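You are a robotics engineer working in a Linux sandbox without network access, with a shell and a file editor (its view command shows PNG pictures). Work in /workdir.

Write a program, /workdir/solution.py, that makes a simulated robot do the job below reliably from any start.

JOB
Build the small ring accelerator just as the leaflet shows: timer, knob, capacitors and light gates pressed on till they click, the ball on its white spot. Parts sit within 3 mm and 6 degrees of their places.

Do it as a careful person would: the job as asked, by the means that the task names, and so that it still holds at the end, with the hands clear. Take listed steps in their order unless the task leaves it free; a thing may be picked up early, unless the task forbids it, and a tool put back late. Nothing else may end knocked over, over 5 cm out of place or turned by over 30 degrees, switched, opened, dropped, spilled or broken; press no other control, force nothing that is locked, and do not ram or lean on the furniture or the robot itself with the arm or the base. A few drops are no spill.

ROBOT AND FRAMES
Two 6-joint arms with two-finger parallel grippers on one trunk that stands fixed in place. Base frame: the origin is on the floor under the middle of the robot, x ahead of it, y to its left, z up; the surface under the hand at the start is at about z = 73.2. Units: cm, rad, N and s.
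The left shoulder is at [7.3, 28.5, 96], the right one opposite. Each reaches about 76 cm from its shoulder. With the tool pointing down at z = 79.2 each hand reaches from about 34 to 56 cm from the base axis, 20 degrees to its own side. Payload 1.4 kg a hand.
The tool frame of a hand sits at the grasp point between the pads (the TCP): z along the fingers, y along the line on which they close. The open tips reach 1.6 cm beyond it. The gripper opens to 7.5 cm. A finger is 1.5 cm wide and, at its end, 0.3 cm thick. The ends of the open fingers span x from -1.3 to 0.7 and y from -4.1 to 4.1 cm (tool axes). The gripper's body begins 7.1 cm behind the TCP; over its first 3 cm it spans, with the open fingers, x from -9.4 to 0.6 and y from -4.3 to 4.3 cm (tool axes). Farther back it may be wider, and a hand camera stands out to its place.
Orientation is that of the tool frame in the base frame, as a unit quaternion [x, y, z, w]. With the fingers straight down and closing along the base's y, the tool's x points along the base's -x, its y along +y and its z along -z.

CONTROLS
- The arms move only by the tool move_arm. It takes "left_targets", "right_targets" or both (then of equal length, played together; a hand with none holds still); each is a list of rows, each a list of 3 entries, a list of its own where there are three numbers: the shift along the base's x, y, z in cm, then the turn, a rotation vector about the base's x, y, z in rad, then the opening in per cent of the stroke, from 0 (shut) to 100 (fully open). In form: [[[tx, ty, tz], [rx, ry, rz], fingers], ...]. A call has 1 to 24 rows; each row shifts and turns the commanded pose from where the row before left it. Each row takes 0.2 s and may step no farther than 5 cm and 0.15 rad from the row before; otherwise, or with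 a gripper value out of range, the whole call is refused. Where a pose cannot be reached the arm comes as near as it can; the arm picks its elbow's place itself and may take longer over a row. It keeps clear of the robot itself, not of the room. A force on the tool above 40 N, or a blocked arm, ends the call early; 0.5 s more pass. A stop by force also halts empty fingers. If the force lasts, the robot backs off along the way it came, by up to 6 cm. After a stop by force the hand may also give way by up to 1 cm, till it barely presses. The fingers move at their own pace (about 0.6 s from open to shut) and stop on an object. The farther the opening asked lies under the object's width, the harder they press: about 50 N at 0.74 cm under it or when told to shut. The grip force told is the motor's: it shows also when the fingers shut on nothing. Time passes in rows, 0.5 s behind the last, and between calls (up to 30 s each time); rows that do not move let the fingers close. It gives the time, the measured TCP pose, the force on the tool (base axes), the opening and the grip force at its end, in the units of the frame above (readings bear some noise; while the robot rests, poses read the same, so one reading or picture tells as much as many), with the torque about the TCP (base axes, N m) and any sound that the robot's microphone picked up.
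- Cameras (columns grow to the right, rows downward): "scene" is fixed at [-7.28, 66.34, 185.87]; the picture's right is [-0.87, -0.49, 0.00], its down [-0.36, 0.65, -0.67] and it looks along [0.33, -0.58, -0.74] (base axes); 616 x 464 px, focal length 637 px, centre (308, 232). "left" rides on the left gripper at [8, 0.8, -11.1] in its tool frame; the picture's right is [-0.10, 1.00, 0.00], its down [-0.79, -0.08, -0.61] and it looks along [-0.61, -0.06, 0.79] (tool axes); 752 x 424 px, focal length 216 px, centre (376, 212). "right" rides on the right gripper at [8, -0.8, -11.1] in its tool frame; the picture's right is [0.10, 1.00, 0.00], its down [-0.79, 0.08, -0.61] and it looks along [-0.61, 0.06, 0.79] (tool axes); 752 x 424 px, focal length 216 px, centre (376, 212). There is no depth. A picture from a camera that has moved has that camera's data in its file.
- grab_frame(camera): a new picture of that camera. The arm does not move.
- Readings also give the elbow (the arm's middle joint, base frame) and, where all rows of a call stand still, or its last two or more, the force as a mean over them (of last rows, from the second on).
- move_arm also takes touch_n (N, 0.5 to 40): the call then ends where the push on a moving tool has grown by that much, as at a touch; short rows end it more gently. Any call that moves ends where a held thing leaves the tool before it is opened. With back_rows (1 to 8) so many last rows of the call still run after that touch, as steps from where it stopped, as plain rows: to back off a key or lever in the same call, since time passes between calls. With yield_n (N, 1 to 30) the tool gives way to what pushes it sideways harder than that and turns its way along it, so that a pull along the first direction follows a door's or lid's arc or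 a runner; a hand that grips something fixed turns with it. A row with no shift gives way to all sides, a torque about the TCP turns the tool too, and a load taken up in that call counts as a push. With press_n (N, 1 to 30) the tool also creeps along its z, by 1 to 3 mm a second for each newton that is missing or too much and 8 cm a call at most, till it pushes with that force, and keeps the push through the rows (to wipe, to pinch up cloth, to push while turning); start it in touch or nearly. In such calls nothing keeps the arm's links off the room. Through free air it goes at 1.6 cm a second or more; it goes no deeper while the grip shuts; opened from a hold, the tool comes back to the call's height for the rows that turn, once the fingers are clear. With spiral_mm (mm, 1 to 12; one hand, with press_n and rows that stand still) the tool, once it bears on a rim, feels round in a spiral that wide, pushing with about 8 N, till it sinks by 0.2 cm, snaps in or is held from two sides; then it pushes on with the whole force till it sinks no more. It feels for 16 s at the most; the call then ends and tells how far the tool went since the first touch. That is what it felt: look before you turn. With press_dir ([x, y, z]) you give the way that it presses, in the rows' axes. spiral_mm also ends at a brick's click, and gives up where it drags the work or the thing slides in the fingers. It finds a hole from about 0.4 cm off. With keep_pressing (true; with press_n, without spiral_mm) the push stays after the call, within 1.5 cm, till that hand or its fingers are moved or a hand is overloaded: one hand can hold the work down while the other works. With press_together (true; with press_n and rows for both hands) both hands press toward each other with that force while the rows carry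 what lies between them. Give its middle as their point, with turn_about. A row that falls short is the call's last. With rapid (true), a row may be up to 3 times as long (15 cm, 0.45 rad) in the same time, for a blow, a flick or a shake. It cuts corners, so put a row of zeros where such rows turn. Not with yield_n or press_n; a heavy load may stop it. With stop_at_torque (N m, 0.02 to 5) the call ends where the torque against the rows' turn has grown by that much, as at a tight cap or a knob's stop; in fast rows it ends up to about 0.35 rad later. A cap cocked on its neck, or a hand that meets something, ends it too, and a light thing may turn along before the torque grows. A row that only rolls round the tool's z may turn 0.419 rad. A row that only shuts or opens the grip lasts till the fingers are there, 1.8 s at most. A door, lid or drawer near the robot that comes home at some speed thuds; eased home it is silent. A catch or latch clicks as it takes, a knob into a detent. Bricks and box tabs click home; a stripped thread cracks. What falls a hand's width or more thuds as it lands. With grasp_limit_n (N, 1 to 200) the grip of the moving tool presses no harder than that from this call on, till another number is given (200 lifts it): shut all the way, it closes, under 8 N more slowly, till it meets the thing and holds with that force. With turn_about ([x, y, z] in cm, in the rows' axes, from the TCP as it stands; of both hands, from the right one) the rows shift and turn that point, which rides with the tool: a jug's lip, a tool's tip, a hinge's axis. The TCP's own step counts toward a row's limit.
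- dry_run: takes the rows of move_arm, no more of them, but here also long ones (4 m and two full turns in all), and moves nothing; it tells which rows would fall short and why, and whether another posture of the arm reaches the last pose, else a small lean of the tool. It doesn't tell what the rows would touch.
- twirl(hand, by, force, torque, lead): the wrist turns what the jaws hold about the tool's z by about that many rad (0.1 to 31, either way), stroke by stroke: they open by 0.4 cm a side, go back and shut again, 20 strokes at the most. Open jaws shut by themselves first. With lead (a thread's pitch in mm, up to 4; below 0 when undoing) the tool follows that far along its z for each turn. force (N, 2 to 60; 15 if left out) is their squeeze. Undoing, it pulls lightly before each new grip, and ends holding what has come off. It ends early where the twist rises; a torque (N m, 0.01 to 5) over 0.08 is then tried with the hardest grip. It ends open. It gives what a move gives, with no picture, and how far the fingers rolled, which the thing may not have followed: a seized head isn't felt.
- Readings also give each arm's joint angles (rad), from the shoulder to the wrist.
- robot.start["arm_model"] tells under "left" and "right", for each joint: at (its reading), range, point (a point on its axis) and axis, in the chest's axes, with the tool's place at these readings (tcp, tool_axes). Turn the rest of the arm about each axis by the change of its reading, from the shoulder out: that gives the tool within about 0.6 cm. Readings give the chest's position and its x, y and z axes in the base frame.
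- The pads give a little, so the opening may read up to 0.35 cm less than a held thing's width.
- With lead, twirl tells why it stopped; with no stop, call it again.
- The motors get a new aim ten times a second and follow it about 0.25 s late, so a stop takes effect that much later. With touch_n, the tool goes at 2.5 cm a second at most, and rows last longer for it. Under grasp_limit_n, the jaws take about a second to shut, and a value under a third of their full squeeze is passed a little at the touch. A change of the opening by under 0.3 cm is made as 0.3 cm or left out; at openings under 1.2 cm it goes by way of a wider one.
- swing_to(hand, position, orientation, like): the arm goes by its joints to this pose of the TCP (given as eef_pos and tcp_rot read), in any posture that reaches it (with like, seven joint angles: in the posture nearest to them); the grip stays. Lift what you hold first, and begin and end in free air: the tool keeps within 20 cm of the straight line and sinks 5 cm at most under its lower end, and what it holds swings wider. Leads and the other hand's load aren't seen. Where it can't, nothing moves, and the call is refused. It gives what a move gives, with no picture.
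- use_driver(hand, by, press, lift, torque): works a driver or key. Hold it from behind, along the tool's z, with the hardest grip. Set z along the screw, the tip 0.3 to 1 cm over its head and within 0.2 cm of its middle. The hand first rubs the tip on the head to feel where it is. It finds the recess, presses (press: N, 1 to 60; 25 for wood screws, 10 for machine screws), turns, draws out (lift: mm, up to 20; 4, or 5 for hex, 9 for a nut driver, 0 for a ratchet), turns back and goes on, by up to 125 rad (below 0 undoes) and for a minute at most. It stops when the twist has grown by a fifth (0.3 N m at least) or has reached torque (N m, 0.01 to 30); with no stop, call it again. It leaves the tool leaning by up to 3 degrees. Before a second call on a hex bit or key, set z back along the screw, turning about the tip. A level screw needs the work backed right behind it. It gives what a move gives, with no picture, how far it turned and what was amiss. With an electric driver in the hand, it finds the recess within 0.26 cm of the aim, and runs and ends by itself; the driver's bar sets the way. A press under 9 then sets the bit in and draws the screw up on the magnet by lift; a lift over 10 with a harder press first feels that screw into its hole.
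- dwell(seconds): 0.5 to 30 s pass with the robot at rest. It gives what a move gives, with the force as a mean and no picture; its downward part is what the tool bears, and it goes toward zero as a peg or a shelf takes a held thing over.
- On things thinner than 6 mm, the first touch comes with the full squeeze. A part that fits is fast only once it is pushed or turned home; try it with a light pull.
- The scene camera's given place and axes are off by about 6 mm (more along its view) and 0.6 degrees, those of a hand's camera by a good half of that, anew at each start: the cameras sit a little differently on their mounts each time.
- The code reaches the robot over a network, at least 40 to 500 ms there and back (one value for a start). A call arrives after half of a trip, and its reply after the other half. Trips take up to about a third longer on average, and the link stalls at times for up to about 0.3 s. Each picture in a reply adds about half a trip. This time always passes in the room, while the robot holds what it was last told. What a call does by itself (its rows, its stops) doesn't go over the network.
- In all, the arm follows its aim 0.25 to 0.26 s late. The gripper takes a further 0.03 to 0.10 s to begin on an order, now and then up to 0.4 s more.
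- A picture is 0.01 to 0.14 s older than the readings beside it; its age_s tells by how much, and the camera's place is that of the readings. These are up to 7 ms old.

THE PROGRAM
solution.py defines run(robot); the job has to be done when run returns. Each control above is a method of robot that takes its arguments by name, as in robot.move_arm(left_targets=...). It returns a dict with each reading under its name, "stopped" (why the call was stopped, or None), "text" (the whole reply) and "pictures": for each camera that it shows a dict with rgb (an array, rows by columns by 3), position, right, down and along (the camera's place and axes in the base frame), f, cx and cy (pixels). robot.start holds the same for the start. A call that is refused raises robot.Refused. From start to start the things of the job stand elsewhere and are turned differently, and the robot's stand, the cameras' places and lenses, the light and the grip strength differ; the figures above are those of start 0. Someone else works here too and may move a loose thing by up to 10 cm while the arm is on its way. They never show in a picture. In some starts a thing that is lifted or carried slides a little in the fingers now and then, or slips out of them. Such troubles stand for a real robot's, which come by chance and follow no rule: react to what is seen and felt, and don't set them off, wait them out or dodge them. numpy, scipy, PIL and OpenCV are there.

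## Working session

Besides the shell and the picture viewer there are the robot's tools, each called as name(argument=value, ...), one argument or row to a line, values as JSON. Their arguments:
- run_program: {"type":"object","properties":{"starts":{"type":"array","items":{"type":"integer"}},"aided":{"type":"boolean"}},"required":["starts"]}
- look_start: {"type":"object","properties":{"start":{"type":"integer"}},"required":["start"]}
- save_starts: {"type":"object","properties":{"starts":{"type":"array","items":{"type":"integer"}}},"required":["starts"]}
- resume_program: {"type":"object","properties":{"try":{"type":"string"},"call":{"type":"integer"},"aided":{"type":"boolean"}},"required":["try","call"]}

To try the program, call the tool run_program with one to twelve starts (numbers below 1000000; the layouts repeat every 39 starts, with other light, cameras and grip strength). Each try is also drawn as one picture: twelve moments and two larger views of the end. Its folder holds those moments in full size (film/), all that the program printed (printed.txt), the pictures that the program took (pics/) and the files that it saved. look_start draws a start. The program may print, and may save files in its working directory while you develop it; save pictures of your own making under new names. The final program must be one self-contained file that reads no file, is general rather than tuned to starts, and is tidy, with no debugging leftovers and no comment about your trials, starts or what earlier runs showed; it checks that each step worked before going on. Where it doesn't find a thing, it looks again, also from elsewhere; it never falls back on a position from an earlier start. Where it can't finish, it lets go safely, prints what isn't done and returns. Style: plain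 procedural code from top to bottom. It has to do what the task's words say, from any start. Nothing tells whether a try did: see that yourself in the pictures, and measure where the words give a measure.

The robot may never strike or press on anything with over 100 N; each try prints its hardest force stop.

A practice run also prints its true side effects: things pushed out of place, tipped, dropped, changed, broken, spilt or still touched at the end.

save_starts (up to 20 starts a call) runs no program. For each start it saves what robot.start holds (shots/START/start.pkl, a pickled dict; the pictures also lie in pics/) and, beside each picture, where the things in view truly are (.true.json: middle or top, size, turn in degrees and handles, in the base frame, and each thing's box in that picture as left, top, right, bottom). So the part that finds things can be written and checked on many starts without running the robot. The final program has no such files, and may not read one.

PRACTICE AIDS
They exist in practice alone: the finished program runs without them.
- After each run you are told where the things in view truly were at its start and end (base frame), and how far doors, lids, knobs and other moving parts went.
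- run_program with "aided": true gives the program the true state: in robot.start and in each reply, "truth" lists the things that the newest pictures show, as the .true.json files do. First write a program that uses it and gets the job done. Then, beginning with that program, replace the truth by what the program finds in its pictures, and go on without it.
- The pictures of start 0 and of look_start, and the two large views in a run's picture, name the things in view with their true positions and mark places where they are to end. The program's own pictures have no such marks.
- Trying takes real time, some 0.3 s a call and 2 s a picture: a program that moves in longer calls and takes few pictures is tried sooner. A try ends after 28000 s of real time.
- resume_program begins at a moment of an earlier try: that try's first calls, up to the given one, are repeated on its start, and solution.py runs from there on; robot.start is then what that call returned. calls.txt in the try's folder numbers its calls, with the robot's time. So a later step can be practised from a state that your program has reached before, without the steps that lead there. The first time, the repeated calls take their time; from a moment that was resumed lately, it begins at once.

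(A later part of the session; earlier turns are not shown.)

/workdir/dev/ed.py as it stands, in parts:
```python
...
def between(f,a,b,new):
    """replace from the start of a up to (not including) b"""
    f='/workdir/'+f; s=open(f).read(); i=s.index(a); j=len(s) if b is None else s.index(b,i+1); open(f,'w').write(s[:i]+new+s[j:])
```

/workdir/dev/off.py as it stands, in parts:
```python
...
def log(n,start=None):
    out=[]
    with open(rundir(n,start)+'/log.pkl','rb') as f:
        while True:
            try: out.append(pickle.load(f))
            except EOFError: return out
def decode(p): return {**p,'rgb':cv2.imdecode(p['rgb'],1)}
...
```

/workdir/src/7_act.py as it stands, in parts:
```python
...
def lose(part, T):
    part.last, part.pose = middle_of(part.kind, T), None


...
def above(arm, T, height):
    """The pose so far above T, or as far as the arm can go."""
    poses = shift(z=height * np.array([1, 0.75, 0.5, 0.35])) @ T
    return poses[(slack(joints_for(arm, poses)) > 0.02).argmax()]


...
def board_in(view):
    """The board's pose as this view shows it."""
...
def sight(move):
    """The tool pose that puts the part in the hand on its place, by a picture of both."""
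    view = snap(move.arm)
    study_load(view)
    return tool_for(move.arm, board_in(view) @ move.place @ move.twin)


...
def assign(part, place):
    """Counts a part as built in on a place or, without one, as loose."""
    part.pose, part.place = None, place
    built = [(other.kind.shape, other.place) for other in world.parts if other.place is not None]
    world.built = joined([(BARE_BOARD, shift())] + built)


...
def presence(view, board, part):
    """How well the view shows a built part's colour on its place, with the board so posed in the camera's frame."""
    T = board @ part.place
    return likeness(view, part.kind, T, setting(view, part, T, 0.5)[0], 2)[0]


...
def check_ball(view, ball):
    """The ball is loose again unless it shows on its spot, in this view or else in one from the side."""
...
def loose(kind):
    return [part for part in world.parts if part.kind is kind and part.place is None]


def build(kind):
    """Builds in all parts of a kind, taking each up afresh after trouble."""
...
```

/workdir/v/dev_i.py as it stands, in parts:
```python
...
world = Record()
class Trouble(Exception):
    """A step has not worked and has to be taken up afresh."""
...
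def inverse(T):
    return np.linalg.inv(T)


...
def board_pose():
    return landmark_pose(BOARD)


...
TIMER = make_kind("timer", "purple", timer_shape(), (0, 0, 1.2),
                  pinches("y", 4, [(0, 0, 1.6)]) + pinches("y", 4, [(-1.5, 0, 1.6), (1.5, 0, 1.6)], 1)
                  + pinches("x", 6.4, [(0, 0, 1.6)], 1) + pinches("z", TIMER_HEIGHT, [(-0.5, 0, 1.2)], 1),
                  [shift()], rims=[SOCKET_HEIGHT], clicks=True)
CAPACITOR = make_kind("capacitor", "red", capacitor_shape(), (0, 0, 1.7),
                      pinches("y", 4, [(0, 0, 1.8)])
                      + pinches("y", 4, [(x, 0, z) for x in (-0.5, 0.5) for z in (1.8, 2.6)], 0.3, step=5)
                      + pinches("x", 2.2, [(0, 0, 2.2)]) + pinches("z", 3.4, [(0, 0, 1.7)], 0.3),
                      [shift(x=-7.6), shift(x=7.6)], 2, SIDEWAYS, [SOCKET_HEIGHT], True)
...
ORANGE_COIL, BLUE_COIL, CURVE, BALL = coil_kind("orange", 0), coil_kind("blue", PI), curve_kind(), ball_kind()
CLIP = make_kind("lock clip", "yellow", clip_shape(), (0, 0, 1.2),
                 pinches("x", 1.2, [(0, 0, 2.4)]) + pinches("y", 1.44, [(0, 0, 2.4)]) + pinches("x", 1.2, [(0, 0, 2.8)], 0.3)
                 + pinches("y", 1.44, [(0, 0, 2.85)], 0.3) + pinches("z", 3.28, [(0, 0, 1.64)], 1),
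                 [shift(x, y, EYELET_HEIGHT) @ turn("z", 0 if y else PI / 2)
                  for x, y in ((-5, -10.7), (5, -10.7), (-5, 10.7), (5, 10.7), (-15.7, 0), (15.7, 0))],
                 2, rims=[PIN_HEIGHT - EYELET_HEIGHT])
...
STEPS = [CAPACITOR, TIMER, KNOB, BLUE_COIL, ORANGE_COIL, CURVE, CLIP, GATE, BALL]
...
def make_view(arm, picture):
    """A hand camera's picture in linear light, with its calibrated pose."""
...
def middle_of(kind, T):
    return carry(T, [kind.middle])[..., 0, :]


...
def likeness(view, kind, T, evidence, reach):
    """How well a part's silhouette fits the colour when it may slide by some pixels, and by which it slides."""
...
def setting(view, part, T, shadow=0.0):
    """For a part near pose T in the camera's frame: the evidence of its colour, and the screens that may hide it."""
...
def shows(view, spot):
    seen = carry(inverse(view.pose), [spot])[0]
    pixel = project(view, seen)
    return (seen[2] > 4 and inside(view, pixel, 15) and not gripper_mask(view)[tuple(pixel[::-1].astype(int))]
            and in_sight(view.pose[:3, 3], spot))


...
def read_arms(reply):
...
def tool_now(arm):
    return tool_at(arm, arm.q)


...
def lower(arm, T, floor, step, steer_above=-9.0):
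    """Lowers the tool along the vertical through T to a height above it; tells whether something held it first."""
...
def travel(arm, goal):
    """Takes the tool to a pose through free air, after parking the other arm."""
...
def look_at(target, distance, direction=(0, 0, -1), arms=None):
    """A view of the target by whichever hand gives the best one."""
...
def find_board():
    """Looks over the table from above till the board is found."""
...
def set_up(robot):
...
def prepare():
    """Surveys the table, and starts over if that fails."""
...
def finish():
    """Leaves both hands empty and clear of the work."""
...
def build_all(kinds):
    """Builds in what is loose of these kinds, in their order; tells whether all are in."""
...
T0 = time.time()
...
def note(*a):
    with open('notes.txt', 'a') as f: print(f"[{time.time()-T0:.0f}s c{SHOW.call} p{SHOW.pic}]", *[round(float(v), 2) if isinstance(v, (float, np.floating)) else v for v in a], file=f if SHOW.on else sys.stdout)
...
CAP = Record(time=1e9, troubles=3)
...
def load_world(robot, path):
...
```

```bash
cd /workdir; grep -n "inspected\|TROUBLE\|SLID faked\|MOVE light\|MOVE lock\|MOVE ball\|END\|rise" runs/037_start390/notes.txt | tail -90 | cut -c1-200
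```

```text
438:[1060s c368 p75]    rise [ -0.95   1.63 -11.48   0.28   0.23   0.21] lag [ 0.16 -0.14  3.19] [1.4 0.1 0.3]
439:[1062s c369 p75]    rise [  0.45  -0.46 -39.54  -0.12  -0.24   0.05] lag [ 0.61 -0.6   3.61] [ 2.1 -0.9 -0.1]
474:[1152s c398 p80]    rise [ 2.15 -0.63 -0.97 -0.14 -0.49 -0.  ] lag [ 2.17 -0.64  3.96] [ 0.1 -0.4 -1.8]
475:[1153s c399 p80]    rise [ -0.75   0.35 -12.05   0.13   0.26   0.17] lag [ 1.42 -0.29  3.94] [-0.5  0.6 -0.7]
476:[1155s c400 p80]    rise [  0.99  -0.01 -40.76   0.06   0.     0.  ] lag [ 2.4  -0.31  3.19] [ 1.8  0.9 -0.1]
516:[1266s c436 p85]    rise [ 0.5  -0.93 -1.36  0.26 -0.1  -0.16] lag [ 0.5  -0.94  3.6 ] [ 2.2  0.1 -0.6]
517:[1268s c437 p85]    rise [ -0.4    0.55 -13.4    0.14   0.32   0.29] lag [ 0.09 -0.39  2.23] [ 0.2 -0.4 -1.2]
518:[1270s c438 p85]    rise [  1.02   0.47 -38.94   0.08  -0.28  -0.17] lag [1.12 0.07 3.26] [ 0.1 -0.3 -1.3]
540:[1333s c458 p89]    rise [ 0.36 -2.06 -0.36 -0.38 -0.25 -0.06] lag [ 0.43 -2.07  4.67] [0.5 0.8 0.2]
541:[1335s c459 p89]    rise [ -0.01   0.1  -10.88  -0.38  -0.25   0.05] lag [ 0.43 -1.97  5.81] [ 0.8  0.1 -0.9]
542:[1336s c460 p89]    rise [ -1.12   1.1  -43.13   0.4    0.2   -0.05] lag [-0.75 -0.86  2.66] [-0.6  0.   0.1]
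552:[1353s c463 p90] TROUBLE the part is not where it was
580:[1445s c491 p95]    rise [ 1.41  0.41 -1.4   0.14 -0.49  0.  ] lag [1.43 0.39 3.54] [-1.1  0.6 -1.4]
581:[1447s c492 p95]    rise [ -0.61   0.1  -13.17   0.12  -0.01   0.  ] lag [0.82 0.5  2.37] [ 0.2  0.8 -0.3]
582:[1449s c493 p95]    rise [ -0.05  -1.1  -40.35   0.12   0.01  -0.23] lag [ 0.76 -0.58  2.01] [-0.4 -0.9 -1. ]
587:[1452s c494 p96] MOVE lock clip left [52.69  6.04 74.39] 1.44 1.0 to [24.7 -3.9 73.2] False 4.11 [ 0.33 -0.1  -0.94]
607:[1509s c514 p99]    rise [ 0.79 -1.38 -0.76 -0.3  -0.17 -0.  ] lag [ 0.86 -1.4   4.26] [-0.2 -0.8 -1.9]
608:[1510s c515 p99]    rise [  0.16  -0.22 -12.63  -0.35  -0.16   0.1 ] lag [ 1.01 -1.59  3.66] [ 1.   0.5 -0.3]
609:[1512s c516 p99]    rise [  0.07  -0.32 -41.06   0.15   0.39  -0.03] lag [ 1.09 -1.91  2.61] [-0.7  0.2 -0.4]
611:[1512s c516 p99] MOVE lock clip right [24.94 -4.31 74.4 ] 1.2 1.0 to [ 29.49 -38.28  74.77] True 1.01 [-0.17 -0.   -0.98]
637:[1597s c542 p103]    rise [ 1.24 -0.77 -1.76 -0.19 -0.47 -0.05] lag [ 1.24 -0.77  3.17] [-1.4  0.6  0.9]
638:[1598s c543 p103]    rise [ -0.91   1.49 -12.13   0.09   0.45   0.  ] lag [0.33 0.72 3.11] [ 0.8  0.4 -1.6]
639:[1600s c544 p103]    rise [  0.08  -0.11 -40.64   0.02   0.26   0.01] lag [0.41 0.61 2.5 ] [ 0.3 -0.1 -1.3]
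644:[1602s c545 p104] MOVE lock clip right [33.67  8.2  74.38] 1.2 1.0 to [ 41.2  -18.13  74.77] True 1.15 [ 0.    0.01 -1.  ]
677:[1693s c576 p108]    rise [ 1.29  0.27 -0.64  0.06 -0.27  0.  ] lag [1.32 0.25 4.33] [ 0.   0.  -1.1]
678:[1695s c577 p108]    rise [  0.19   0.38 -11.5    0.07  -0.32   0.06] lag [1.53 0.63 4.79] [ 0.4  0.7 -1. ]
679:[1696s c578 p108]    rise [ -0.71   0.08 -40.17  -0.08   0.36   0.06] lag [0.81 0.7  4.66] [-0.5  0.2 -1.2]
684:[1699s c579 p109] MOVE lock clip left [48.76 12.65 74.38] 1.2 1.0 to [24.7 -3.9 73.2] False 4.01 [ 0.01  0.01 -1.  ]
704:[1753s c599 p112]    rise [ 0.99 -2.02 -0.64 -0.51 -0.25 -0.01] lag [ 1.08 -2.06  4.4 ] [-1.2  0.4 -1.1]
705:[1754s c600 p112]    rise [ 0.3  -0.35 -8.78 -0.13 -0.26  0.05] lag [ 1.42 -2.42  7.61] [-1.6  1.6  1. ]
706:[1755s c601 p112]    rise [ -1.29   1.13 -42.33   0.19   0.09  -0.34] lag [ 0.06 -1.27  5.27] [ 0.6 -1.6 -0.4]
708:[1755s c601 p112] MOVE lock clip right [24.78 -3.96 74.4 ] 1.2 1.0 to [ 39.66 -49.46  74.77] True 1.01 [ 0.   -0.17 -0.98]
731:[1829s c625 p116]    rise [ 1.6  -0.57 -0.51 -0.13 -0.37 -0.  ] lag [ 1.63 -0.58  4.44] [ 1.3 -0.5  0.2]
732:[1831s c626 p116]    rise [  0.72  -0.26 -12.55  -0.21   0.24  -0.01] lag [ 2.35 -0.86  3.93] [0.  0.  0.1]
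733:[1832s c627 p116]    rise [ -0.61   0.63 -40.96  -0.04   0.38  -0.01] lag [ 1.73 -0.22  3.01] [ 1.2  0.4 -0.3]
738:[1835s c628 p117] MOVE lock clip right [23.88 15.34 74.35] 1.2 1.0 to [ 29.99 -28.26  74.77] True 2.18 [ 0.01  0.01 -1.  ]
766:[1926s c656 p121]    rise [ 1.67 -0.79 -2.73  0.09 -0.56 -0.11] lag [ 1.68 -0.79  2.2 ] [-1.9 -0.4  0. ]
767:[1928s c657 p121]    rise [ -1.8    0.54 -12.77   0.05   0.13   0.12] lag [-0.12 -0.25  1.45] [-0.4  0.2 -0.9]
768:[1930s c658 p121]    rise [ -0.18   0.18 -40.36   0.05   0.15  -0.11] lag [-0.31 -0.07  1.11] [ 0.  -0.3 -1.6]
773:[1932s c659 p122] MOVE lock clip right [37.74 18.08 74.17] 1.2 1.0 to [ 51.36 -29.32  74.77] True 3.92 [ 0.36  0.35 -0.86]
798:[2022s c684 p126]    rise [ 1.2   0.03 -0.87  0.01 -0.51  0.  ] lag [1.23 0.02 4.08] [-0.8  0.3 -0.1]
799:[2023s c685 p126]    rise [  0.17  -0.01 -10.94   0.    -0.16   0.  ] lag [1.42 0.   5.12] [-0.4  0.2 -0.3]
800:[2025s c686 p126]    rise [  0.89   0.7  -40.16   0.     0.29  -0.14] lag [2.3  0.69 5.  ] [0.1 0.5 0.2]
805:[2028s c687 p127] SLID faked clip
807:[2032s c687 p127] MOVE light gate right [ 22.29 -50.09  73.86] 3.4 1.0 to [24.7 -3.9 73.2] False 5.54 [ 0.56  0.09 -0.82]
826:[2112s c709 p130]    rise [-0.57 -0.84 -4.7  -0.1   0.14 -0.06] lag [-0.59 -0.84  0.31] [ 0.4  0.7 -1.4]
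827:[2113s c710 p130]    rise [  0.39   0.17 -11.51  -0.04   0.06  -0.  ] lag [-0.2  -0.68  0.81] [ 1.   0.3 -1.1]
828:[2115s c711 p130]    rise [  0.32   1.14 -40.31  -0.07   0.02   0.19] lag [0.13 0.46 0.52] [-0.5 -0.2  0.4]
830:[2115s c711 p130] MOVE light gate right [24.88 -3.06 74.95] 3.4 1.0 to [ 48.24 -37.67  76.77] True 1.05 [-0. -0. -1.]
857:[2245s c737 p134]    rise [-0.29 -0.8  -1.97 -0.01 -0.05 -0.11] lag [-0.29 -0.79  3.03] [ 0.6 -0.4 -1.5]
858:[2247s c738 p134]    rise [ -0.07   0.99 -10.22  -0.16  -0.13   0.28] lag [-0.34  0.2   4.79] [-3.2 -0.3 -0.5]
859:[2249s c739 p134]    rise [ -1.86  -0.66 -41.76  -0.08   0.15  -0.  ] lag [-2.21 -0.44  3.03] [-0.5  0.  -0.9]
861:[2254s c739 p134] MOVE light gate right [ 47.22 -59.85  73.86] 3.4 1.0 to [24.9   5.85 73.85] False 9.2 [ 0.07 -0.17 -0.98]
880:[2313s c760 p137]    rise [ 0.86  0.99 -1.13  0.34 -0.3  -0.12] lag [0.9  0.96 3.82] [ 0.4  2.4 -1.5]
881:[2314s c761 p137]    rise [ -0.35  -0.8  -13.58  -0.35   0.22  -0.12] lag [0.52 0.17 2.29] [ 0.4  1.2 -0.5]
882:[2316s c762 p137]    rise [  0.26   1.05 -38.94   0.28  -0.17   0.17] lag [0.81 1.21 3.32] [-0.8  0.4  0.1]
884:[2321s c762 p137] MOVE light gate left [24.83  4.16 73.85] 3.4 1.0 to [24.7 -3.9 73.2] False 6.47 [-0.    0.57 -0.82]
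896:[2361s c774 p139] TROUBLE the arm has not arrived: stopped in row 21 (left hand): the held thing left the tool; the commanded pose is now the measured one
900:[2378s c778 p140] MOVE light gate right [ 19.53 -13.24  73.84] 3.4 1.0 to [24.7 -3.9 73.2] False 7.2 [-0.29 -0.49 -0.82]
917:[2448s c799 p143]    rise [-0.53 -0.43 -4.49 -0.04  0.05 -0.  ] lag [-0.54 -0.43  0.51] [-0.1  0.  -1.7]
918:[2449s c800 p143]    rise [ -1.25  -0.3  -11.97  -0.01   0.15   0.13] lag [-1.79 -0.73  0.56] [ 0.1  0.3 -1.8]
919:[2451s c801 p143]    rise [ -0.44  -0.45 -40.74  -0.22   0.36   0.13] lag [-2.27 -1.19 -0.15] [-0.1  0.7 -1.7]
921:[2451s c801 p143] MOVE light gate right [25.11 -3.   74.95] 3.4 1.0 to [ 32.61 -29.89  76.77] True 1.13 [ 0.   -0.17 -0.98]
955:[2771s c833 p147]    rise [ 1.34 -1.44 -1.89 -0.07 -0.32  0.05] lag [ 1.35 -1.44  3.09] [ 0.4 -1.6 -0.1]
956:[2773s c834 p147]    rise [  0.67  -1.03 -10.83  -0.08   0.12   0.06] lag [ 2.01 -2.46  4.28] [ 0.1 -0.5 -0.9]
957:[2774s c835 p147]    rise [ -0.76  -0.26 -40.97  -0.02  -0.11   0.05] lag [ 1.25 -2.71  3.3 ] [-0.9  0.4 -0.5]
962:[2792s c841 p150]   inspected blue coil [0.54 0.68 0.63]
963:[2792s c841 p150]   inspected orange coil [0.64 0.6  0.64]
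964:[2792s c841 p150]   inspected timer [0.72 0.74 0.73]
965:[2792s c841 p150]   inspected capacitor [0.93 0.88]
966:[2792s c841 p150]   inspected capacitor [0.91 0.91]
967:[2792s c841 p150]   inspected track curve [0.82 0.66]
968:[2792s c841 p150]   inspected track curve [0.77 0.61]
969:[2792s c841 p150]   inspected track curve [0.74 0.69 0.78]
970:[2793s c841 p150]   inspected track curve [0.7  0.79 0.65]
971:[2793s c841 p150]   inspected lock clip [0.62]
972:[2793s c841 p150]   inspected lock clip [0.49 0.6 ]
973:[2793s c841 p150]   inspected lock clip [0.67]
974:[2793s c841 p150]   inspected lock clip [0.76]
975:[2793s c841 p150]   inspected lock clip [0.31]
976:[2793s c841 p150]   inspected lock clip [0.67]
977:[2793s c841 p150]   inspected light gate [0.7  0.86 0.75]
978:[2793s c841 p150]   inspected light gate [0.54 0.82]
979:[2793s c841 p150]   inspected knob [0.72 0.71 0.77]
980:[2793s c841 p150] MOVE ball right [ 46.31 -80.84  73.9 ] 1.4 1.0 to [ 32.25 -37.    77.42] True 8.47 [ 0.2  -0.74 -0.64]
997:[2823s c857 p152]    rise [ 1.34 -1.47  1.8  -0.33 -0.31 -0.  ] lag [ 1.38 -1.43  8.8 ] [ 1.8 -1.8 -0.3]
1032:[2951s c894 p155]    rise [ 1.19 -0.07 -2.18 -0.08 -0.27  0.06] lag [ 1.19 -0.07  2.79] [-0.8  0.3  0.1]
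1033:[2952s c895 p155]    rise [  0.5   -0.21 -11.44  -0.01  -0.18   0.11] lag [ 1.68 -0.29  3.33] [-0.3 -0.4 -1.4]
1034:[2954s c896 p155]    rise [  0.43  -0.77 -39.99   0.08  -0.02   0.1 ] lag [ 2.1  -1.06  3.34] [-0.3  0.5 -1. ]
1038:[2964s c901 p156] END cpu 114.42 MB 337
```

```bash
cd /workdir && cat > dev/e1.py <<'E'
from ed import *
between('src/7_act.py','def presence(view, board, part):','def check_ball(view, ball):','''def presences(parts, target, distance, side):
    """How well a look at a target, from one side of the board, shows each built part on its place; nan where it cannot."""
    matches = np.full(len(parts), np.nan)
    with suppress(Trouble):
        if world.board_lost:
            find_board()
        view = look_at(target, distance, 0.5 * side * board_pose()[:3, 0] - [0, 0, 1])
        board = board_in(view)
        for k, part in enumerate(parts):
            if shows(view, middle_of(part.kind, board @ part.place)):
                T = inverse(view.pose) @ board @ part.place
                matches[k] = likeness(view, part.kind, T, setting(view, part, T, 0.5)[0], 2)[0]
    note("  inspected", [part.kind.name for part in parts], matches)
    return matches


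def inspect():
    """Looks over all that is built, and closely at what does not show well. A part that is off its place counts as lost."""
    built = [part for part in world.parts if part.place is not None]
    overview = np.array([presences(built, board_pose()[:3, 3], 24, side) for side in (0, 1, -1)])
    for part in itertools.compress(built, ~(overview > 0.5).any(0)):
        T = board_pose() @ part.place
        close = np.concatenate([presences([part], middle_of(part.kind, T), 17, side) for side in (0, 1, -1)])
        if (close < 0.3).sum() > 1 and not (close > 0.5).any():
            note("SLID missing", part.kind.name)
            assign(part, None)
            lose(part, T)
            world.upset.add(part.kind.name)


''')
E
cd dev && python e1.py && cd .. && cat > dev/t_i.py <<'E'


FAKE = Record(stuck=0)
_insert, _send = insert, send
class TimeUp(Exception): pass
def send(arm, steps, **options):
    if time.time() - T0 > 840: raise TimeUp()
    return _send(arm, steps, **options)


def insert(move):
    if FAKE.stuck:
        return _insert(move)
    FAKE.stuck = 1
    arm, kind = move.arm, move.part.kind
    travel(arm, above(arm, move.end @ move.twin @ inverse(arm.in_hand), kind.engage + 1.55))
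    lower(arm, sight(move), kind.engage + 0.4, 0.5)
    note("SLID faked trouble", tool_now(arm)[:3, 3])
    raise Trouble("faked")


def run(robot):
    CAP.troubles = 9
    set_up(robot)
    prepare()
    build(BLUE_COIL if START % 2 else CAPACITOR)
    for kind, k in ((TIMER, 0), (CLIP, START % 6), (CURVE if START % 3 else ORANGE_COIL, 0)):
        assign(loose(kind)[0], kind.places[k])
    inspect()
    note("SLID loose", [(kind.name, len(loose(kind))) for kind in STEPS])
    build_all([TIMER])
    finish()
    note("SLID loose", [(kind.name, len(loose(kind))) for kind in STEPS])
E
./mk.sh dev/t_i.py && cat > dev/pr.py <<'E'
from off import *
from x1 import at
S.note=print
L=log(37,390); n=0; vs={}; last=None
for e in L:
    if e['call']!='grab_frame': last=e; continue
    n+=1
    if n in (148,149,150):
        S.load_world(None,e['world']); read_arms(last); arm=world.arms[e['args']['camera']=='right']
        v=make_view(arm,decode(e['pictures'][arm.name])); S.look_at=lambda *a: v
        built=[p for p in world.parts if p.place is not None]
        vs[n]=S.presences(built,board_pose()[:3,3],24,0)
o=np.array(list(vs.values())); print([p.kind.name for p in itertools.compress(built,~(o>0.5).any(0))])
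E
cd dev && timeout 60 python pr.py | tail -8
```

```text
2855 solution.py
learn right board 0.7 1754 chi 8.2 [ 40.42 -33.79  -1.62]
  inspected ['blue coil', 'orange coil', 'timer', 'capacitor', 'capacitor', 'track curve', 'track curve', 'track curve', 'track curve', 'lock clip', 'lock clip', 'lock clip', 'lock clip', 'lock clip', 'lock clip', 'light gate', 'light gate', 'knob'] [0.54 0.64 0.72 0.93 0.9  0.82 0.77 0.74 0.7  0.63 0.49 0.67  nan  nan  nan 0.7  0.54 0.72]
learn right board 0.72 1640 chi 8.2 [ 40.42 -33.78  -1.62]
  inspected ['blue coil', 'orange coil', 'timer', 'capacitor', 'capacitor', 'track curve', 'track curve', 'track curve', 'track curve', 'lock clip', 'lock clip', 'lock clip', 'lock clip', 'lock clip', 'lock clip', 'light gate', 'light gate', 'knob'] [0.68 0.6  0.74  nan 0.9  0.65  nan 0.69 0.79  nan 0.6   nan 0.76  nan  nan 0.87  nan 0.71]
learn right board 0.68 1564 chi 3.1 [ 40.42 -33.78  -1.62]
  inspected ['blue coil', 'orange coil', 'timer', 'capacitor', 'capacitor', 'track curve', 'track curve', 'track curve', 'track curve', 'lock clip', 'lock clip', 'lock clip', 'lock clip', 'lock clip', 'lock clip', 'light gate', 'light gate', 'knob'] [0.63 0.64 0.73 0.89  nan  nan 0.61 0.78 0.65  nan  nan  nan  nan 0.31 0.67 0.76 0.82 0.77]
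['lock clip']
```

run_program(
  starts=[3,8,22],
  aided=true,
)

```text
start 3: the program ran to its end; ended at 239 s after 163 calls; force stops 0; side effects: none; picture: runs/038_start3/film.png
truly, at the start (base frame, cm): ring board middle [39.0, -23.2, 74.7], turned -94.0 degrees; track curve middle [28.8, 8.0, 74.5], turned -1.0 degrees; track curve middle [36.3, 5.5, 74.5], turned -2.0 degrees; track curve middle [44.9, 7.1, 74.5], turned -12.0 degrees; track curve middle [56.5, 7.7, 74.5], turned 177.0 degrees; orange coil stage middle [27.4, -68.0, 75.6], turned 69.0 degrees; blue coil stage middle [32.3, -47.8, 75.6], turned 0.0 degrees; lock clip middle [47.9, 20.3, 74.9], turned 88.0 degrees; lock clip middle [30.0, 21.1, 74.9], turned -5.0 degrees; lock clip middle [25.4, 27.3, 74.7], turned 168.0 degrees; lock clip middle [22.6, -0.1, 74.9], turned 88.0 degrees; lock clip middle [46.1, 26.4, 74.8], turned -148.0 degrees; lock clip middle [64.2, 25.2, 74.7], turned 82.0 degrees; light gate middle [49.9, -60.9, 73.9], turned -69.0 degrees; light gate middle [45.3, -70.6, 73.9], turned 142.0 degrees; film capacitor middle [37.4, -66.9, 74.3], turned 173.0 degrees
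truly, at the end (base frame, cm): ring board middle [39.0, -23.2, 74.7], turned -94.0 degrees; track curve middle [28.8, 8.0, 74.5], turned -1.0 degrees; track curve middle [36.3, 5.5, 74.5], turned -2.0 degrees; track curve middle [44.9, 7.1, 74.5], turned -12.0 degrees; track curve middle [56.5, 7.7, 74.5], turned 177.0 degrees; orange coil stage middle [27.4, -68.0, 75.6], turned 69.0 degrees; blue coil stage middle [47.6, -23.8, 76.7], turned 86.0 degrees; lock clip middle [47.9, 20.3, 74.9], turned 88.0 degrees; lock clip middle [30.0, 21.1, 74.9], turned -5.0 degrees; lock clip middle [25.4, 27.3, 74.7], turned 168.0 degrees; lock clip middle [22.6, -0.1, 74.9], turned 88.0 degrees; lock clip middle [46.1, 26.4, 74.8], turned -148.0 degrees; lock clip middle [64.2, 25.2, 74.7], turned 82.0 degrees; running ball middle [47.6, -53.1, 73.9], turned 107.0 degrees; light gate middle [49.9, -60.9, 73.9], turned -69.0 degrees; light gate middle [45.3, -70.6, 73.9], turned 142.0 degrees

start 8: the program ran to its end; ended at 542 s after 331 calls; force stops 0; side effects: none; picture: runs/038_start8/film.png
truly, at the start (base frame, cm): ring board middle [33.0, -9.7, 74.7], turned -86.0 degrees; track curve middle [21.0, 28.8, 74.5], turned 9.0 degrees; track curve middle [31.5, 30.1, 74.5], turned 1.0 degrees; track curve middle [39.7, 38.1, 74.5], turned 175.0 degrees; track curve middle [49.4, 42.9, 74.5], turned 161.0 degrees; orange coil stage middle [55.2, -28.8, 75.6], turned 59.0 degrees; blue coil stage middle [19.3, -37.3, 75.6], turned -112.0 degrees; lock clip middle [26.9, 43.5, 74.9], turned -88.0 degrees; lock clip middle [46.9, 21.2, 74.9], turned 76.0 degrees; lock clip middle [32.4, 44.4, 74.9], turned -87.0 degrees; lock clip middle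 [36.2, 53.6, 74.7], turned 12.0 degrees; lock clip middle [51.7, 3.3, 74.9], turned -25.0 degrees; lock clip middle [66.1, 27.3, 74.7], turned -14.0 degrees; running ball middle [26.1, -46.9, 73.9], turned 47.0 degrees; light gate middle [57.9, -39.4, 73.7], turned 111.0 degrees; light gate middle [52.7, -47.8, 73.9], turned -139.0 degrees
truly, at the end (base frame, cm): ring board middle [33.0, -9.7, 74.7], turned -86.0 degrees; track curve middle [21.0, 28.8, 74.5], turned 9.0 degrees; track curve middle [31.5, 30.1, 74.5], turned 1.0 degrees; track curve middle [39.7, 38.1, 74.5], turned 175.0 degrees; track curve middle [49.4, 42.9, 74.5], turned 161.0 degrees; orange coil stage middle [55.2, -28.8, 75.6], turned 59.0 degrees; blue coil stage middle [19.3, -37.3, 75.6], turned -112.0 degrees; lock clip middle [46.9, 21.2, 74.9], turned 76.0 degrees; lock clip middle [32.4, 44.4, 74.9], turned -87.0 degrees; lock clip middle [51.7, 3.3, 74.9], turned -25.0 degrees; lock clip middle [66.1, 27.3, 74.7], turned -14.0 degrees; running ball middle [26.1, -46.9, 73.9], turned 47.0 degrees; light gate middle [57.9, -39.4, 73.7], turned 111.0 degrees; light gate middle [52.7, -47.8, 73.9], turned -139.0 degrees; film capacitor middle [33.6, -17.3, 76.0], turned 94.0 degrees; film capacitor middle [32.4, -2.1, 76.0], turned -86.0 degrees

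start 22: the program ran to its end; ended at 541 s after 372 calls; force stops 0; side effects: sr timer is still touched; picture: runs/038_start22/film.png
truly, at the start (base frame, cm): ring board middle [42.7, -33.3, 74.7], turned -98.0 degrees; track curve middle [27.2, -4.6, 74.5], turned -1.0 degrees; track curve middle [37.2, -4.7, 74.5], turned -2.0 degrees; track curve middle [48.8, -3.9, 74.5], turned 0.0 degrees; track curve middle [58.0, 8.5, 74.5], turned 85.0 degrees; orange coil stage middle [39.5, -60.3, 75.6], turned 13.0 degrees; blue coil stage middle [26.4, -59.5, 75.6], turned 88.0 degrees; lock clip middle [31.7, 12.8, 74.9], turned -170.0 degrees; lock clip middle [24.7, -16.3, 74.9], turned 89.0 degrees; lock clip middle [51.9, 16.9, 74.8], turned 125.0 degrees; lock clip middle [55.5, -1.0, 74.9], turned 178.0 degrees; lock clip middle [39.4, 18.6, 74.7], turned 167.0 degrees; lock clip middle [26.9, 7.6, 74.9], turned -110.0 degrees; running ball middle [25.0, -69.3, 73.9], turned 115.0 degrees; light gate middle [38.5, -77.4, 73.9], turned 80.0 degrees; light gate middle [55.3, -57.5, 73.9], turned -122.0 degrees
truly, at the end (base frame, cm): ring board middle [42.7, -33.3, 74.7], turned -98.0 degrees; track curve middle [27.2, -4.6, 74.5], turned -1.0 degrees; track curve middle [37.2, -4.7, 74.5], turned -2.0 degrees; track curve middle [48.8, -3.9, 74.5], turned 0.0 degrees; track curve middle [58.0, 8.5, 74.5], turned 85.0 degrees; orange coil stage middle [39.5, -60.3, 75.6], turned 13.0 degrees; blue coil stage middle [26.4, -59.5, 75.6], turned 88.0 degrees; lock clip middle [31.7, 12.8, 74.9], turned -170.0 degrees; lock clip middle [24.7, -16.3, 74.9], turned 89.0 degrees; lock clip middle [51.9, 16.9, 74.8], turned 125.0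 degrees; lock clip middle [55.5, -1.0, 74.9], turned 178.0 degrees; lock clip middle [39.4, 18.6, 74.7], turned 167.0 degrees; lock clip middle [26.9, 7.6, 74.9], turned -110.0 degrees; running ball middle [25.0, -69.3, 73.9], turned 115.0 degrees; light gate middle [38.5, -77.4, 73.9], turned 80.0 degrees; light gate middle [55.3, -57.5, 73.9], turned -122.0 degrees
CRASH TimeUp()
```

```bash
cd /workdir && cp v/final_run36.py solution.py; for s in 3 8 22; do echo == $s; grep "inspected\|TROUBLE\|SLID\|MOVE\|END\|Error" runs/038_start$s/notes.txt | cut -c1-170; grep -A4 "faked trouble" runs/038_start$s/notes.txt | cut -c1-150; done
```

```text
== 3
[119s c51 p23] MOVE blue coil right [ 32.28 -47.3   75.18] 4.6 1.0 to [ 47.01 -23.84  74.2 ] True 0.48 [-0.18 -0.   -0.98]
[149s c62 p26] SLID faked trouble [ 46.78 -24.23  80.11]
[149s c62 p26] TROUBLE faked
[178s c81 p27] MOVE blue coil right [ 39.33 -49.41  75.2 ] 4.6 1.0 to [ 47.01 -23.86  74.2 ] True 1.48 [-0.17  0.   -0.98]
[237s c115 p33]   inspected ['blue coil', 'orange coil', 'timer', 'lock clip'] [nan nan nan nan]
[253s c121 p35]   inspected ['blue coil', 'orange coil', 'timer', 'lock clip'] [0.7  0.07 0.09 0.42]
[265s c125 p36]   inspected ['blue coil', 'orange coil', 'timer', 'lock clip'] [nan nan nan nan]
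[273s c129 p38]   inspected ['orange coil'] [nan]
[290s c135 p40]   inspected ['orange coil'] [nan]
[310s c141 p42]   inspected ['orange coil'] [nan]
[319s c145 p44]   inspected ['timer'] [0.07]
[326s c147 p45]   inspected ['timer'] [nan]
[337s c151 p47]   inspected ['timer'] [nan]
[347s c155 p49]   inspected ['lock clip'] [0.12]
[350s c157 p50]   inspected ['lock clip'] [0.1]
[355s c159 p51]   inspected ['lock clip'] [0.]
[355s c159 p51] SLID missing lock clip
[355s c159 p51] SLID loose [('capacitor', 2), ('timer', 0), ('knob', 1), ('blue coil', 0), ('orange coil', 0), ('track curve', 4), ('lock clip', 6), ('light gate', 2), ('
[362s c163 p51] SLID loose [('capacitor', 2), ('timer', 0), ('knob', 1), ('blue coil', 0), ('orange coil', 0), ('track curve', 4), ('lock clip', 6), ('light gate', 2), ('
[362s c163 p51] END cpu 32.16 MB 337
[149s c62 p26] SLID faked trouble [ 46.78 -24.23  80.11]
[149s c62 p26] TROUBLE faked
[154s c65 p26]    rise [-0.91 -0.65 -2.16  0.15  0.1  -0.13] lag [-0.9  -0.67  2.85] [ 0.9  0.5 -1. ]
[155s c66 p26]    rise [ 0.68  1.35 -9.81  0.21 -0.31 -0.01] lag [-0.2   0.68  5.08] [ 3.4  1.2 -2.9]
[157s c67 p26]    rise [ -2.89  -0.04 -47.71   0.02   0.28  -0.01] lag [-3.1   0.69  2.34] [ 3.4  0.9 -0.9]
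== 8
[139s c51 p23] MOVE capacitor right [51.3  -8.74 74.28] 4.0 1.0 to [36.9 16.3 73.2] False 6.09 [-0.29  0.77 -0.58]
[167s c64 p24] TROUBLE the fingers have met something
[175s c69 p24] MOVE capacitor right [ 39.73 -44.16  74.22] 4.0 1.0 to [36.9 16.3 73.2] False 4.42 [-0.48 -0.29 -0.83]
[210s c81 p27]   SLID [-2.81  0.29  1.82 -0.23 10.07  0.62]
[210s c81 p27] TROUBLE the hand would come down before the part
[246s c96 p28] MOVE capacitor right [ 42.64 -33.34  74.3 ] 4.0 1.0 to [36.9 16.3 73.2] False 6.43 [ 0.    0.57 -0.82]
[286s c117 p31] MOVE capacitor left [37.3  16.87 74.9 ] 2.2 1.0 to [31.05 -2.09 74.2 ] True 0.61 [ 0. -0. -1.]
[301s c121 p32] TROUBLE the grasp does not suit the part as it lies
[307s c123 p32] MOVE capacitor right [51.39 -8.32 74.26] 4.0 1.0 to [ 38.7 -43.1  73.2] False 5.63 [-0.26  0.65 -0.71]
[370s c150 p35] MOVE capacitor right [ 38.98 -43.03  74.9 ] 2.2 1.0 to [31.04 -2.09 74.2 ] True 0.68 [ 0.  0. -1.]
[402s c161 p38] SLID faked trouble [30.73 -2.14 78.03]
[402s c161 p38] TROUBLE faked
[430s c178 p39] MOVE capacitor left [27.4  15.68 74.9 ] 4.0 1.0 to [31.04 -2.09 74.2 ] True 0.85 [ 0.04  0.08 -1.  ]
[488s c208 p43] MOVE capacitor left [40.34 22.41 74.86] 2.2 1.0 to [ 32.18 -17.25  74.2 ] True 1.26 [ 0.02  0.16 -0.99]
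[570s c246 p48]   inspected ['timer', 'capacitor', 'capacitor', 'track curve', 'lock clip'] [0.1  0.88 0.82 0.03 0.04]
[581s c249 p49]   inspected ['timer', 'capacitor', 'capacitor', 'track curve', 'lock clip'] [0.06 0.73 0.93 0.21 0.  ]
[593s c252 p50]   inspected ['timer', 'capacitor', 'capacitor', 'track curve', 'lock clip'] [0.06 0.88 0.81 0.17 0.11]
[597s c254 p51]   inspected ['timer'] [0.04]
[610s c257 p52]   inspected ['timer'] [0.05]
[624s c260 p53]   inspected ['timer'] [0.06]
[624s c260 p53] SLID missing timer
[629s c262 p54]   inspected ['track curve'] [0.03]
[635s c264 p55]   inspected ['track curve'] [0.02]
[641s c266 p56]   inspected ['track curve'] [0.03]
[641s c266 p56] SLID missing track curve
[645s c268 p57]   inspected ['lock clip'] [0.]
[659s c271 p58]   inspected ['lock clip'] [0.]
[673s c274 p59]   inspected ['lock clip'] [0.]
[673s c274 p59] SLID missing lock clip
[673s c274 p59] SLID loose [('capacitor', 0), ('timer', 1), ('knob', 1), ('blue coil', 1), ('orange coil', 1), ('track curve', 4), ('lock clip', 6), ('light gate', 2), ('
[750s c298 p68] MOVE timer right [ 32.46 -35.65  74.34] 4.0 1.0 to [31.62 -9.69 74.2 ] True 1.37 [-0.14  0.09 -0.99]
[817s c331 p72] SLID loose [('capacitor', 0), ('timer', 0), ('knob', 1), ('blue coil', 1), ('orange coil', 1), ('track curve', 4), ('lock clip', 6), ('light gate', 2), ('
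[817s c331 p72] END cpu 44.15 MB 340
[402s c161 p38] SLID faked trouble [30.73 -2.14 78.03]
[402s c161 p38] TROUBLE faked
[408s c164 p38]    rise [ 0.74  0.68 -1.84  0.24 -0.24  0.  ] lag [0.78 0.66 3.26] [ 2.1  1.9 -0.7]
[410s c165 p38]    rise [  0.62   0.91 -11.43   0.39  -0.41   0.06] lag [1.43 1.6  3.97] [ 0.6  1.  -1.3]
[411s c166 p38]    rise [ -1.62  -1.23 -45.73  -0.27   0.11   0.05] lag [-0.23  0.39  3.15] [ 2.4  2.6 -1.4]
== 22
[130s c51 p23] MOVE capacitor right [ 39.71 -70.93  74.2 ] 4.0 1.0 to [31.63  5.65 74.3 ] False 7.87 [ 0.02 -0.25 -0.97]
[189s c75 p26] MOVE capacitor left [33.29  6.55 74.3 ] 4.0 1.0 to [33.1  6.5 73.2] False 5.4 [-0.5  -0.29 -0.82]
[245s c98 p29] MOVE capacitor right [33.55  6.52 74.9 ] 2.2 1.0 to [ 43.43 -25.6   74.2 ] True 0.58 [ 0.  0. -1.]
[281s c112 p32] SLID faked trouble [ 43.03 -25.55  78.01]
[281s c112 p32] TROUBLE faked
[320s c131 p33] MOVE capacitor right [ 30.88 -75.96  74.2 ] 4.0 1.0 to [ 32.3 -70.1  73.2] False 5.34 [-0.19 -0.68 -0.71]
[366s c152 p36] MOVE capacitor right [ 32.42 -70.52  74.9 ] 2.2 1.0 to [ 43.43 -25.6   74.2 ] True 0.82 [ 0. -0. -1.]
[432s c184 p40] MOVE capacitor right [33.42  6.55 74.9 ] 4.0 1.0 to [ 41.3  -40.66  74.2 ] True 0.83 [-0.09  0.   -1.  ]
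[493s c212 p45]   inspected ['timer', 'capacitor', 'capacitor', 'track curve', 'lock clip'] [0.11 0.87 0.87 0.06 0.  ]
[498s c214 p46]   inspected ['timer', 'capacitor', 'capacitor', 'track curve', 'lock clip'] [0.08 0.93 0.74 0.12  nan]
[505s c216 p47]   inspected ['timer', 'capacitor', 'capacitor', 'track curve', 'lock clip'] [0.07 0.75 0.88 0.13  nan]
[509s c218 p48]   inspected ['timer'] [0.08]
[514s c220 p49]   inspected ['timer'] [0.04]
[519s c222 p50]   inspected ['timer'] [0.04]
[519s c222 p50] SLID missing timer
[524s c224 p51]   inspected ['track curve'] [0.02]
[530s c226 p52]   inspected ['track curve'] [nan]
[541s c230 p54]   inspected ['track curve'] [0.03]
[541s c230 p54] SLID missing track curve
[546s c232 p55]   inspected ['lock clip'] [0.]
[551s c234 p56]   inspected ['lock clip'] [0.]
[557s c236 p57]   inspected ['lock clip'] [0.]
[557s c236 p57] SLID missing lock clip
[557s c236 p57] SLID loose [('capacitor', 0), ('timer', 1), ('knob', 1), ('blue coil', 1), ('orange coil', 1), ('track curve', 4), ('lock clip', 6), ('light gate', 2), ('
[587s c248 p63] MOVE drag timer right [ 60.96 -79.96  74.27] [-4.33 -2.5   0.  ] [ 0.75 -0.43 -0.5 ] [-0.5  -0.87  0.  ] [ 0.88 -0.01  1.5 ]
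[642s c279 p65] MOVE drag timer right [ 57.63 -81.83  74.28] [-5.  0.  0.] [ 0.75 -0.43 -0.5 ] [-0.5  -0.87  0.  ] [ 0.95 -0.26  1.53]
[686s c303 p67] MOVE drag timer right [ 53.36 -81.96  74.25] [-5.  0.  0.] [ 0.75 -0.43 -0.5 ] [-0.5  -0.87  0.  ] [ 5.45 -0.26  0.57]
[731s c328 p69] MOVE timer right [ 48.12 -81.7   74.31] 6.4 1.0 to [ 32.3 -70.1  73.2] False 5.9 [ 0.19 -0.76 -0.62]
[738s c330 p70] TROUBLE the grasp does not suit the part as it lies
[744s c332 p70] MOVE timer right [ 48.15 -81.65  74.25] 6.4 1.0 to [ 33.34 -69.5   75.2 ] False 11.36 [ 0.21 -0.78 -0.59]
[775s c343 p73]   SLID [-0.47  0.6  -2.35 -2.63  1.11  1.59]
[793s c353 p73] MOVE timer right [ 32.42 -70.17  75.2 ] 6.4 1.0 to [ 32.3 -70.1  73.2] False 6.93 [ 0.56  0.32 -0.77]
[842s c372 p76] END cpu 54.32 MB 337
[281s c112 p32] SLID faked trouble [ 43.03 -25.55  78.01]
[281s c112 p32] TROUBLE faked
[286s c115 p32]    rise [ 2.59  1.05 -0.77  0.06 -0.62  0.06] lag [2.65 1.06 4.27] [ 1.7  1.1 -1.2]
[287s c116 p32]    rise [ -0.16  -0.75 -12.66  -0.09  -0.19  -0.06] lag [2.49 0.31 3.61] [ 0.3 -0.1 -1.8]
[289s c117 p32]    rise [ -1.47   0.23 -44.22  -0.14   0.3    0.05] lag [1.01 0.54 4.39] [-0.2  0.8 -0.5]
```

```bash
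cd /workdir && sed -n '/c10[5-9] /,$p' runs/038_start3/notes.txt | cut -c1-170 | head -70; grep -n "def track_board" -A48 src/3_fit.py; grep -n "def search_board" -A40 src/3_fit.py
```

```text
[220s c105 p31]    lower [-0.   -0.21  0.55 -0.13 -0.07 -0.05] lag [-0.58  0.7  -1.01] [-0.1 -0.4 -0.8]
[222s c106 p31]    lower [ 0.1   0.12  0.98  0.24  0.13 -0.08] lag [-0.47  1.05 -6.57] [-0.1  0.3  2.4]
[223s c107 p31]   held at [-0.28  0.84  1.42  0.22  0.18  0.04] False
[228s c110 p31]    rise [ 1.15  0.36 -2.04  0.09 -0.27  0.  ] lag [1.17 0.34 3.  ] [-0.3  0.3 -0.1]
[229s c111 p31]    rise [ -1.34  -1.31 -13.01   0.06   0.37  -0.18] lag [-0.19 -0.98  1.96] [ 1.9  0.7 -1.4]
[230s c112 p31]    rise [ -0.11   0.88 -40.96   0.12  -0.05  -0.06] lag [-0.29 -0.08  1.01] [-0.3  0.  -1.6]
[232s c113 p32] learn right board 0.72 867 chi 3.5 [ 39.03 -23.3   -1.64]
[232s c113 p32]    refit 0.66 0.75 [-0.28 -0.16 -0.02 -0.06  0.09  0.06] free -0.11 [-0.31 -0.33  0.52 -0.45 -0.06  0.03]
[232s c113 p32]   seat 0.66 0.75 [-0.28 -0.16 -0.02 -0.06  0.09  0.06]
[232s c113 p32] CHECKPOINT 113
[237s c115 p33] board search 0.59
[237s c115 p33]   inspected ['blue coil', 'orange coil', 'timer', 'lock clip'] [nan nan nan nan]
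[242s c117 p34] board search 0.72
[242s c117 p34] learn right board 0.57 753 chi 2.3 [ 39.03 -23.16  -1.64]
[253s c121 p35] learn left board 0.59 817 chi 4.1 [ 39.03 -23.29  -1.64]
[253s c121 p35]   inspected ['blue coil', 'orange coil', 'timer', 'lock clip'] [0.7  0.07 0.09 0.42]
[265s c125 p36] board search 0.58
[265s c125 p36]   inspected ['blue coil', 'orange coil', 'timer', 'lock clip'] [nan nan nan nan]
[269s c127 p37] board search 0.72
[269s c127 p37] learn right board 0.56 746 chi 0.7 [ 39.04 -23.17  -1.64]
[273s c129 p38] board search 0.61
[273s c129 p38]   inspected ['orange coil'] [nan]
[278s c131 p39] board search 0.72
[278s c131 p39] learn right board 0.57 755 chi 2.3 [ 39.04 -23.16  -1.64]
[290s c135 p40] board search 0.36
[290s c135 p40]   inspected ['orange coil'] [nan]
[304s c139 p41] board search 0.72
[304s c139 p41] learn right board 0.56 746 chi 0.5 [ 39.05 -23.21  -1.64]
[309s c141 p42] board search 0.43
[310s c141 p42]   inspected ['orange coil'] [nan]
[315s c143 p43] board search 0.73
[315s c143 p43] learn right board 0.56 749 chi 0.6 [ 39.03 -23.17  -1.64]
[319s c145 p44] learn right board 0.56 827 chi 3.4 [ 39.06 -23.25  -1.64]
[319s c145 p44]   inspected ['timer'] [0.07]
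[325s c147 p45] board search 0.44
[326s c147 p45]   inspected ['timer'] [nan]
[332s c149 p46] board search 0.73
[332s c149 p46] learn right board 0.56 748 chi 1.1 [ 39.01 -23.17  -1.64]
[337s c151 p47] board search 0.47
[337s c151 p47]   inspected ['timer'] [nan]
[342s c153 p48] board search 0.72
[342s c153 p48] learn right board 0.56 746 chi 0.1 [ 39.01 -23.19  -1.64]
[347s c155 p49] learn right board 0.68 603 chi 15.8 [ 39.07 -23.28  -1.64]
[347s c155 p49]   inspected ['lock clip'] [0.12]
[350s c157 p50] learn right board 0.67 583 chi 12.4 [ 39.07 -23.34  -1.64]
[350s c157 p50]   inspected ['lock clip'] [0.1]
[355s c159 p51] learn right board 0.67 605 chi 7.4 [ 39.08 -23.34  -1.64]
[355s c159 p51]   inspected ['lock clip'] [0.]
[355s c159 p51] SLID missing lock clip
[355s c159 p51] SLID loose [('capacitor', 2), ('timer', 0), ('knob', 1), ('blue coil', 0), ('orange coil', 0), ('track curve', 4), ('lock clip', 6), ('light gate', 2), ('
[362s c163 p51] SLID loose [('capacitor', 2), ('timer', 0), ('knob', 1), ('blue coil', 0), ('orange coil', 0), ('track curve', 4), ('lock clip', 6), ('light gate', 2), ('
[362s c163 p51] END cpu 32.16 MB 337
287:def track_board(view, screens=()):
288-    """Fits the board, with what is built on it, near its known place; None if it is not there."""
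289-    T, doubt = expected(view, BOARD)
290-    screens = [gripper_screen(view), *screens]
291-    fits = []
292-    for widen, search in ((2, MEDIUM), (30, WIDE)):
293-        if all(fit.score < 0.62 for fit in fits):
294-            rough = fit_edges(view, world.built, T, widen * doubt, screens, search)
295-            fits.append(fit_edges(view, world.built, rough.pose, spread(0.5, 2 * DEG), screens, NARROW[1:]))
296-    fit = max(fits, key=lambda f: f.score)
297-    show("board", view, world.built, fit, screens)
298-    return fit if fit.score > 0.54 and fit.support > 40 and learn(view, BOARD, fit) else None
299-
300-
301-def search_board(view):
302-    """Looks for the board anywhere in the view: a wooden rectangle with mat around it."""
303-    ground, shown = ground_map(view, warmth_of(view), BOARD_TOP)
304-
305-    def plank(x, y):
306-        beyond = np.maximum(abs(x) - BOARD_HALF[0], abs(y) - BOARD_HALF[1])
307-        return balanced(beyond < 0, (beyond > 0) & (beyond < 3))
308-
309-    score, place = best_place(ground * shown, plank, np.arange(0, PI, 3 * DEG), shown)
310-    note("board search", score)
311-    if score < 0.25:
312-        return None
313-    T, screens = inverse(view.pose) @ shift(z=BOARD_TOP) @ place, [gripper_screen(view)]
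314-    doubt = spread(2.0, 4 * DEG)
315-    rough = fit_edges(view, board_shape(True), T, doubt, screens, WIDE[:3], finder=warm_edges(view))
316-    if world.board_known and (inverse(view.pose @ rough.pose) @ board_pose())[0, 0] < 0:
317-        rough.pose = rough.pose @ turn("z", PI)
318-    fit = max((fit_edges(view, world.built, rough.pose, doubt, screens, search) for search in (WIDE[1:], MEDIUM)),
319-              key=lambda f: f.score)
320-    show("search", view, world.built, fit, screens)
321-    if fit.score < 0.54 or fit.support < 150:
322-        return None
323-    if not world.board_known:
324-        marks = project(view, carry(fit.pose, [(x, y, 0) for x in (-1.6, -0.8, 0, 0.8, 1.6) for y in (11.5, -11.5)]))
325-        u, v = marks.round().astype(int).clip(0, view.size - 1).T
326-        signs = (colour_mask(view, "blue")[v, u] * 1 - colour_mask(view, "orange")[v, u]) * inside(view, marks)
327-        vote = signs[::2].sum() - signs[1::2].sum()
328-        if abs(vote) < 3:
329-            return None
330-        if vote < 0:
331-            fit = fit_edges(view, world.built, fit.pose @ turn("z", PI), doubt, screens, NARROW)
332-    elif learn(view, BOARD, fit):
333-        return fit
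334-    T = view.pose @ fit.pose
335-    world.state[BOARD.slot] = T[0, 3], T[1, 3], np.arctan2(T[1, 0], T[0, 0])
301:def search_board(view):
302-    """Looks for the board anywhere in the view: a wooden rectangle with mat around it."""
303-    ground, shown = ground_map(view, warmth_of(view), BOARD_TOP)
304-
305-    def plank(x, y):
306-        beyond = np.maximum(abs(x) - BOARD_HALF[0], abs(y) - BOARD_HALF[1])
307-        return balanced(beyond < 0, (beyond > 0) & (beyond < 3))
308-
309-    score, place = best_place(ground * shown, plank, np.arange(0, PI, 3 * DEG), shown)
310-    note("board search", score)
311-    if score < 0.25:
312-        return None
313-    T, screens = inverse(view.pose) @ shift(z=BOARD_TOP) @ place, [gripper_screen(view)]
314-    doubt = spread(2.0, 4 * DEG)
315-    rough = fit_edges(view, board_shape(True), T, doubt, screens, WIDE[:3], finder=warm_edges(view))
316-    if world.board_known and (inverse(view.pose @ rough.pose) @ board_pose())[0, 0] < 0:
317-        rough.pose = rough.pose @ turn("z", PI)
318-    fit = max((fit_edges(view, world.built, rough.pose, doubt, screens, search) for search in (WIDE[1:], MEDIUM)),
319-              key=lambda f: f.score)
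320-    show("search", view, world.built, fit, screens)
321-    if fit.score < 0.54 or fit.support < 150:
322-        return None
323-    if not world.board_known:
324-        marks = project(view, carry(fit.pose, [(x, y, 0) for x in (-1.6, -0.8, 0, 0.8, 1.6) for y in (11.5, -11.5)]))
325-        u, v = marks.round().astype(int).clip(0, view.size - 1).T
326-        signs = (colour_mask(view, "blue")[v, u] * 1 - colour_mask(view, "orange")[v, u]) * inside(view, marks)
327-        vote = signs[::2].sum() - signs[1::2].sum()
328-        if abs(vote) < 3:
329-            return None
330-        if vote < 0:
331-            fit = fit_edges(view, world.built, fit.pose @ turn("z", PI), doubt, screens, NARROW)
332-    elif learn(view, BOARD, fit):
333-        return fit
334-    T = view.pose @ fit.pose
335-    world.state[BOARD.slot] = T[0, 3], T[1, 3], np.arctan2(T[1, 0], T[0, 0])
336-    unsettle(BOARD, 10, 0.3)
337-    return fit if learn(view, BOARD, fit) else None
```

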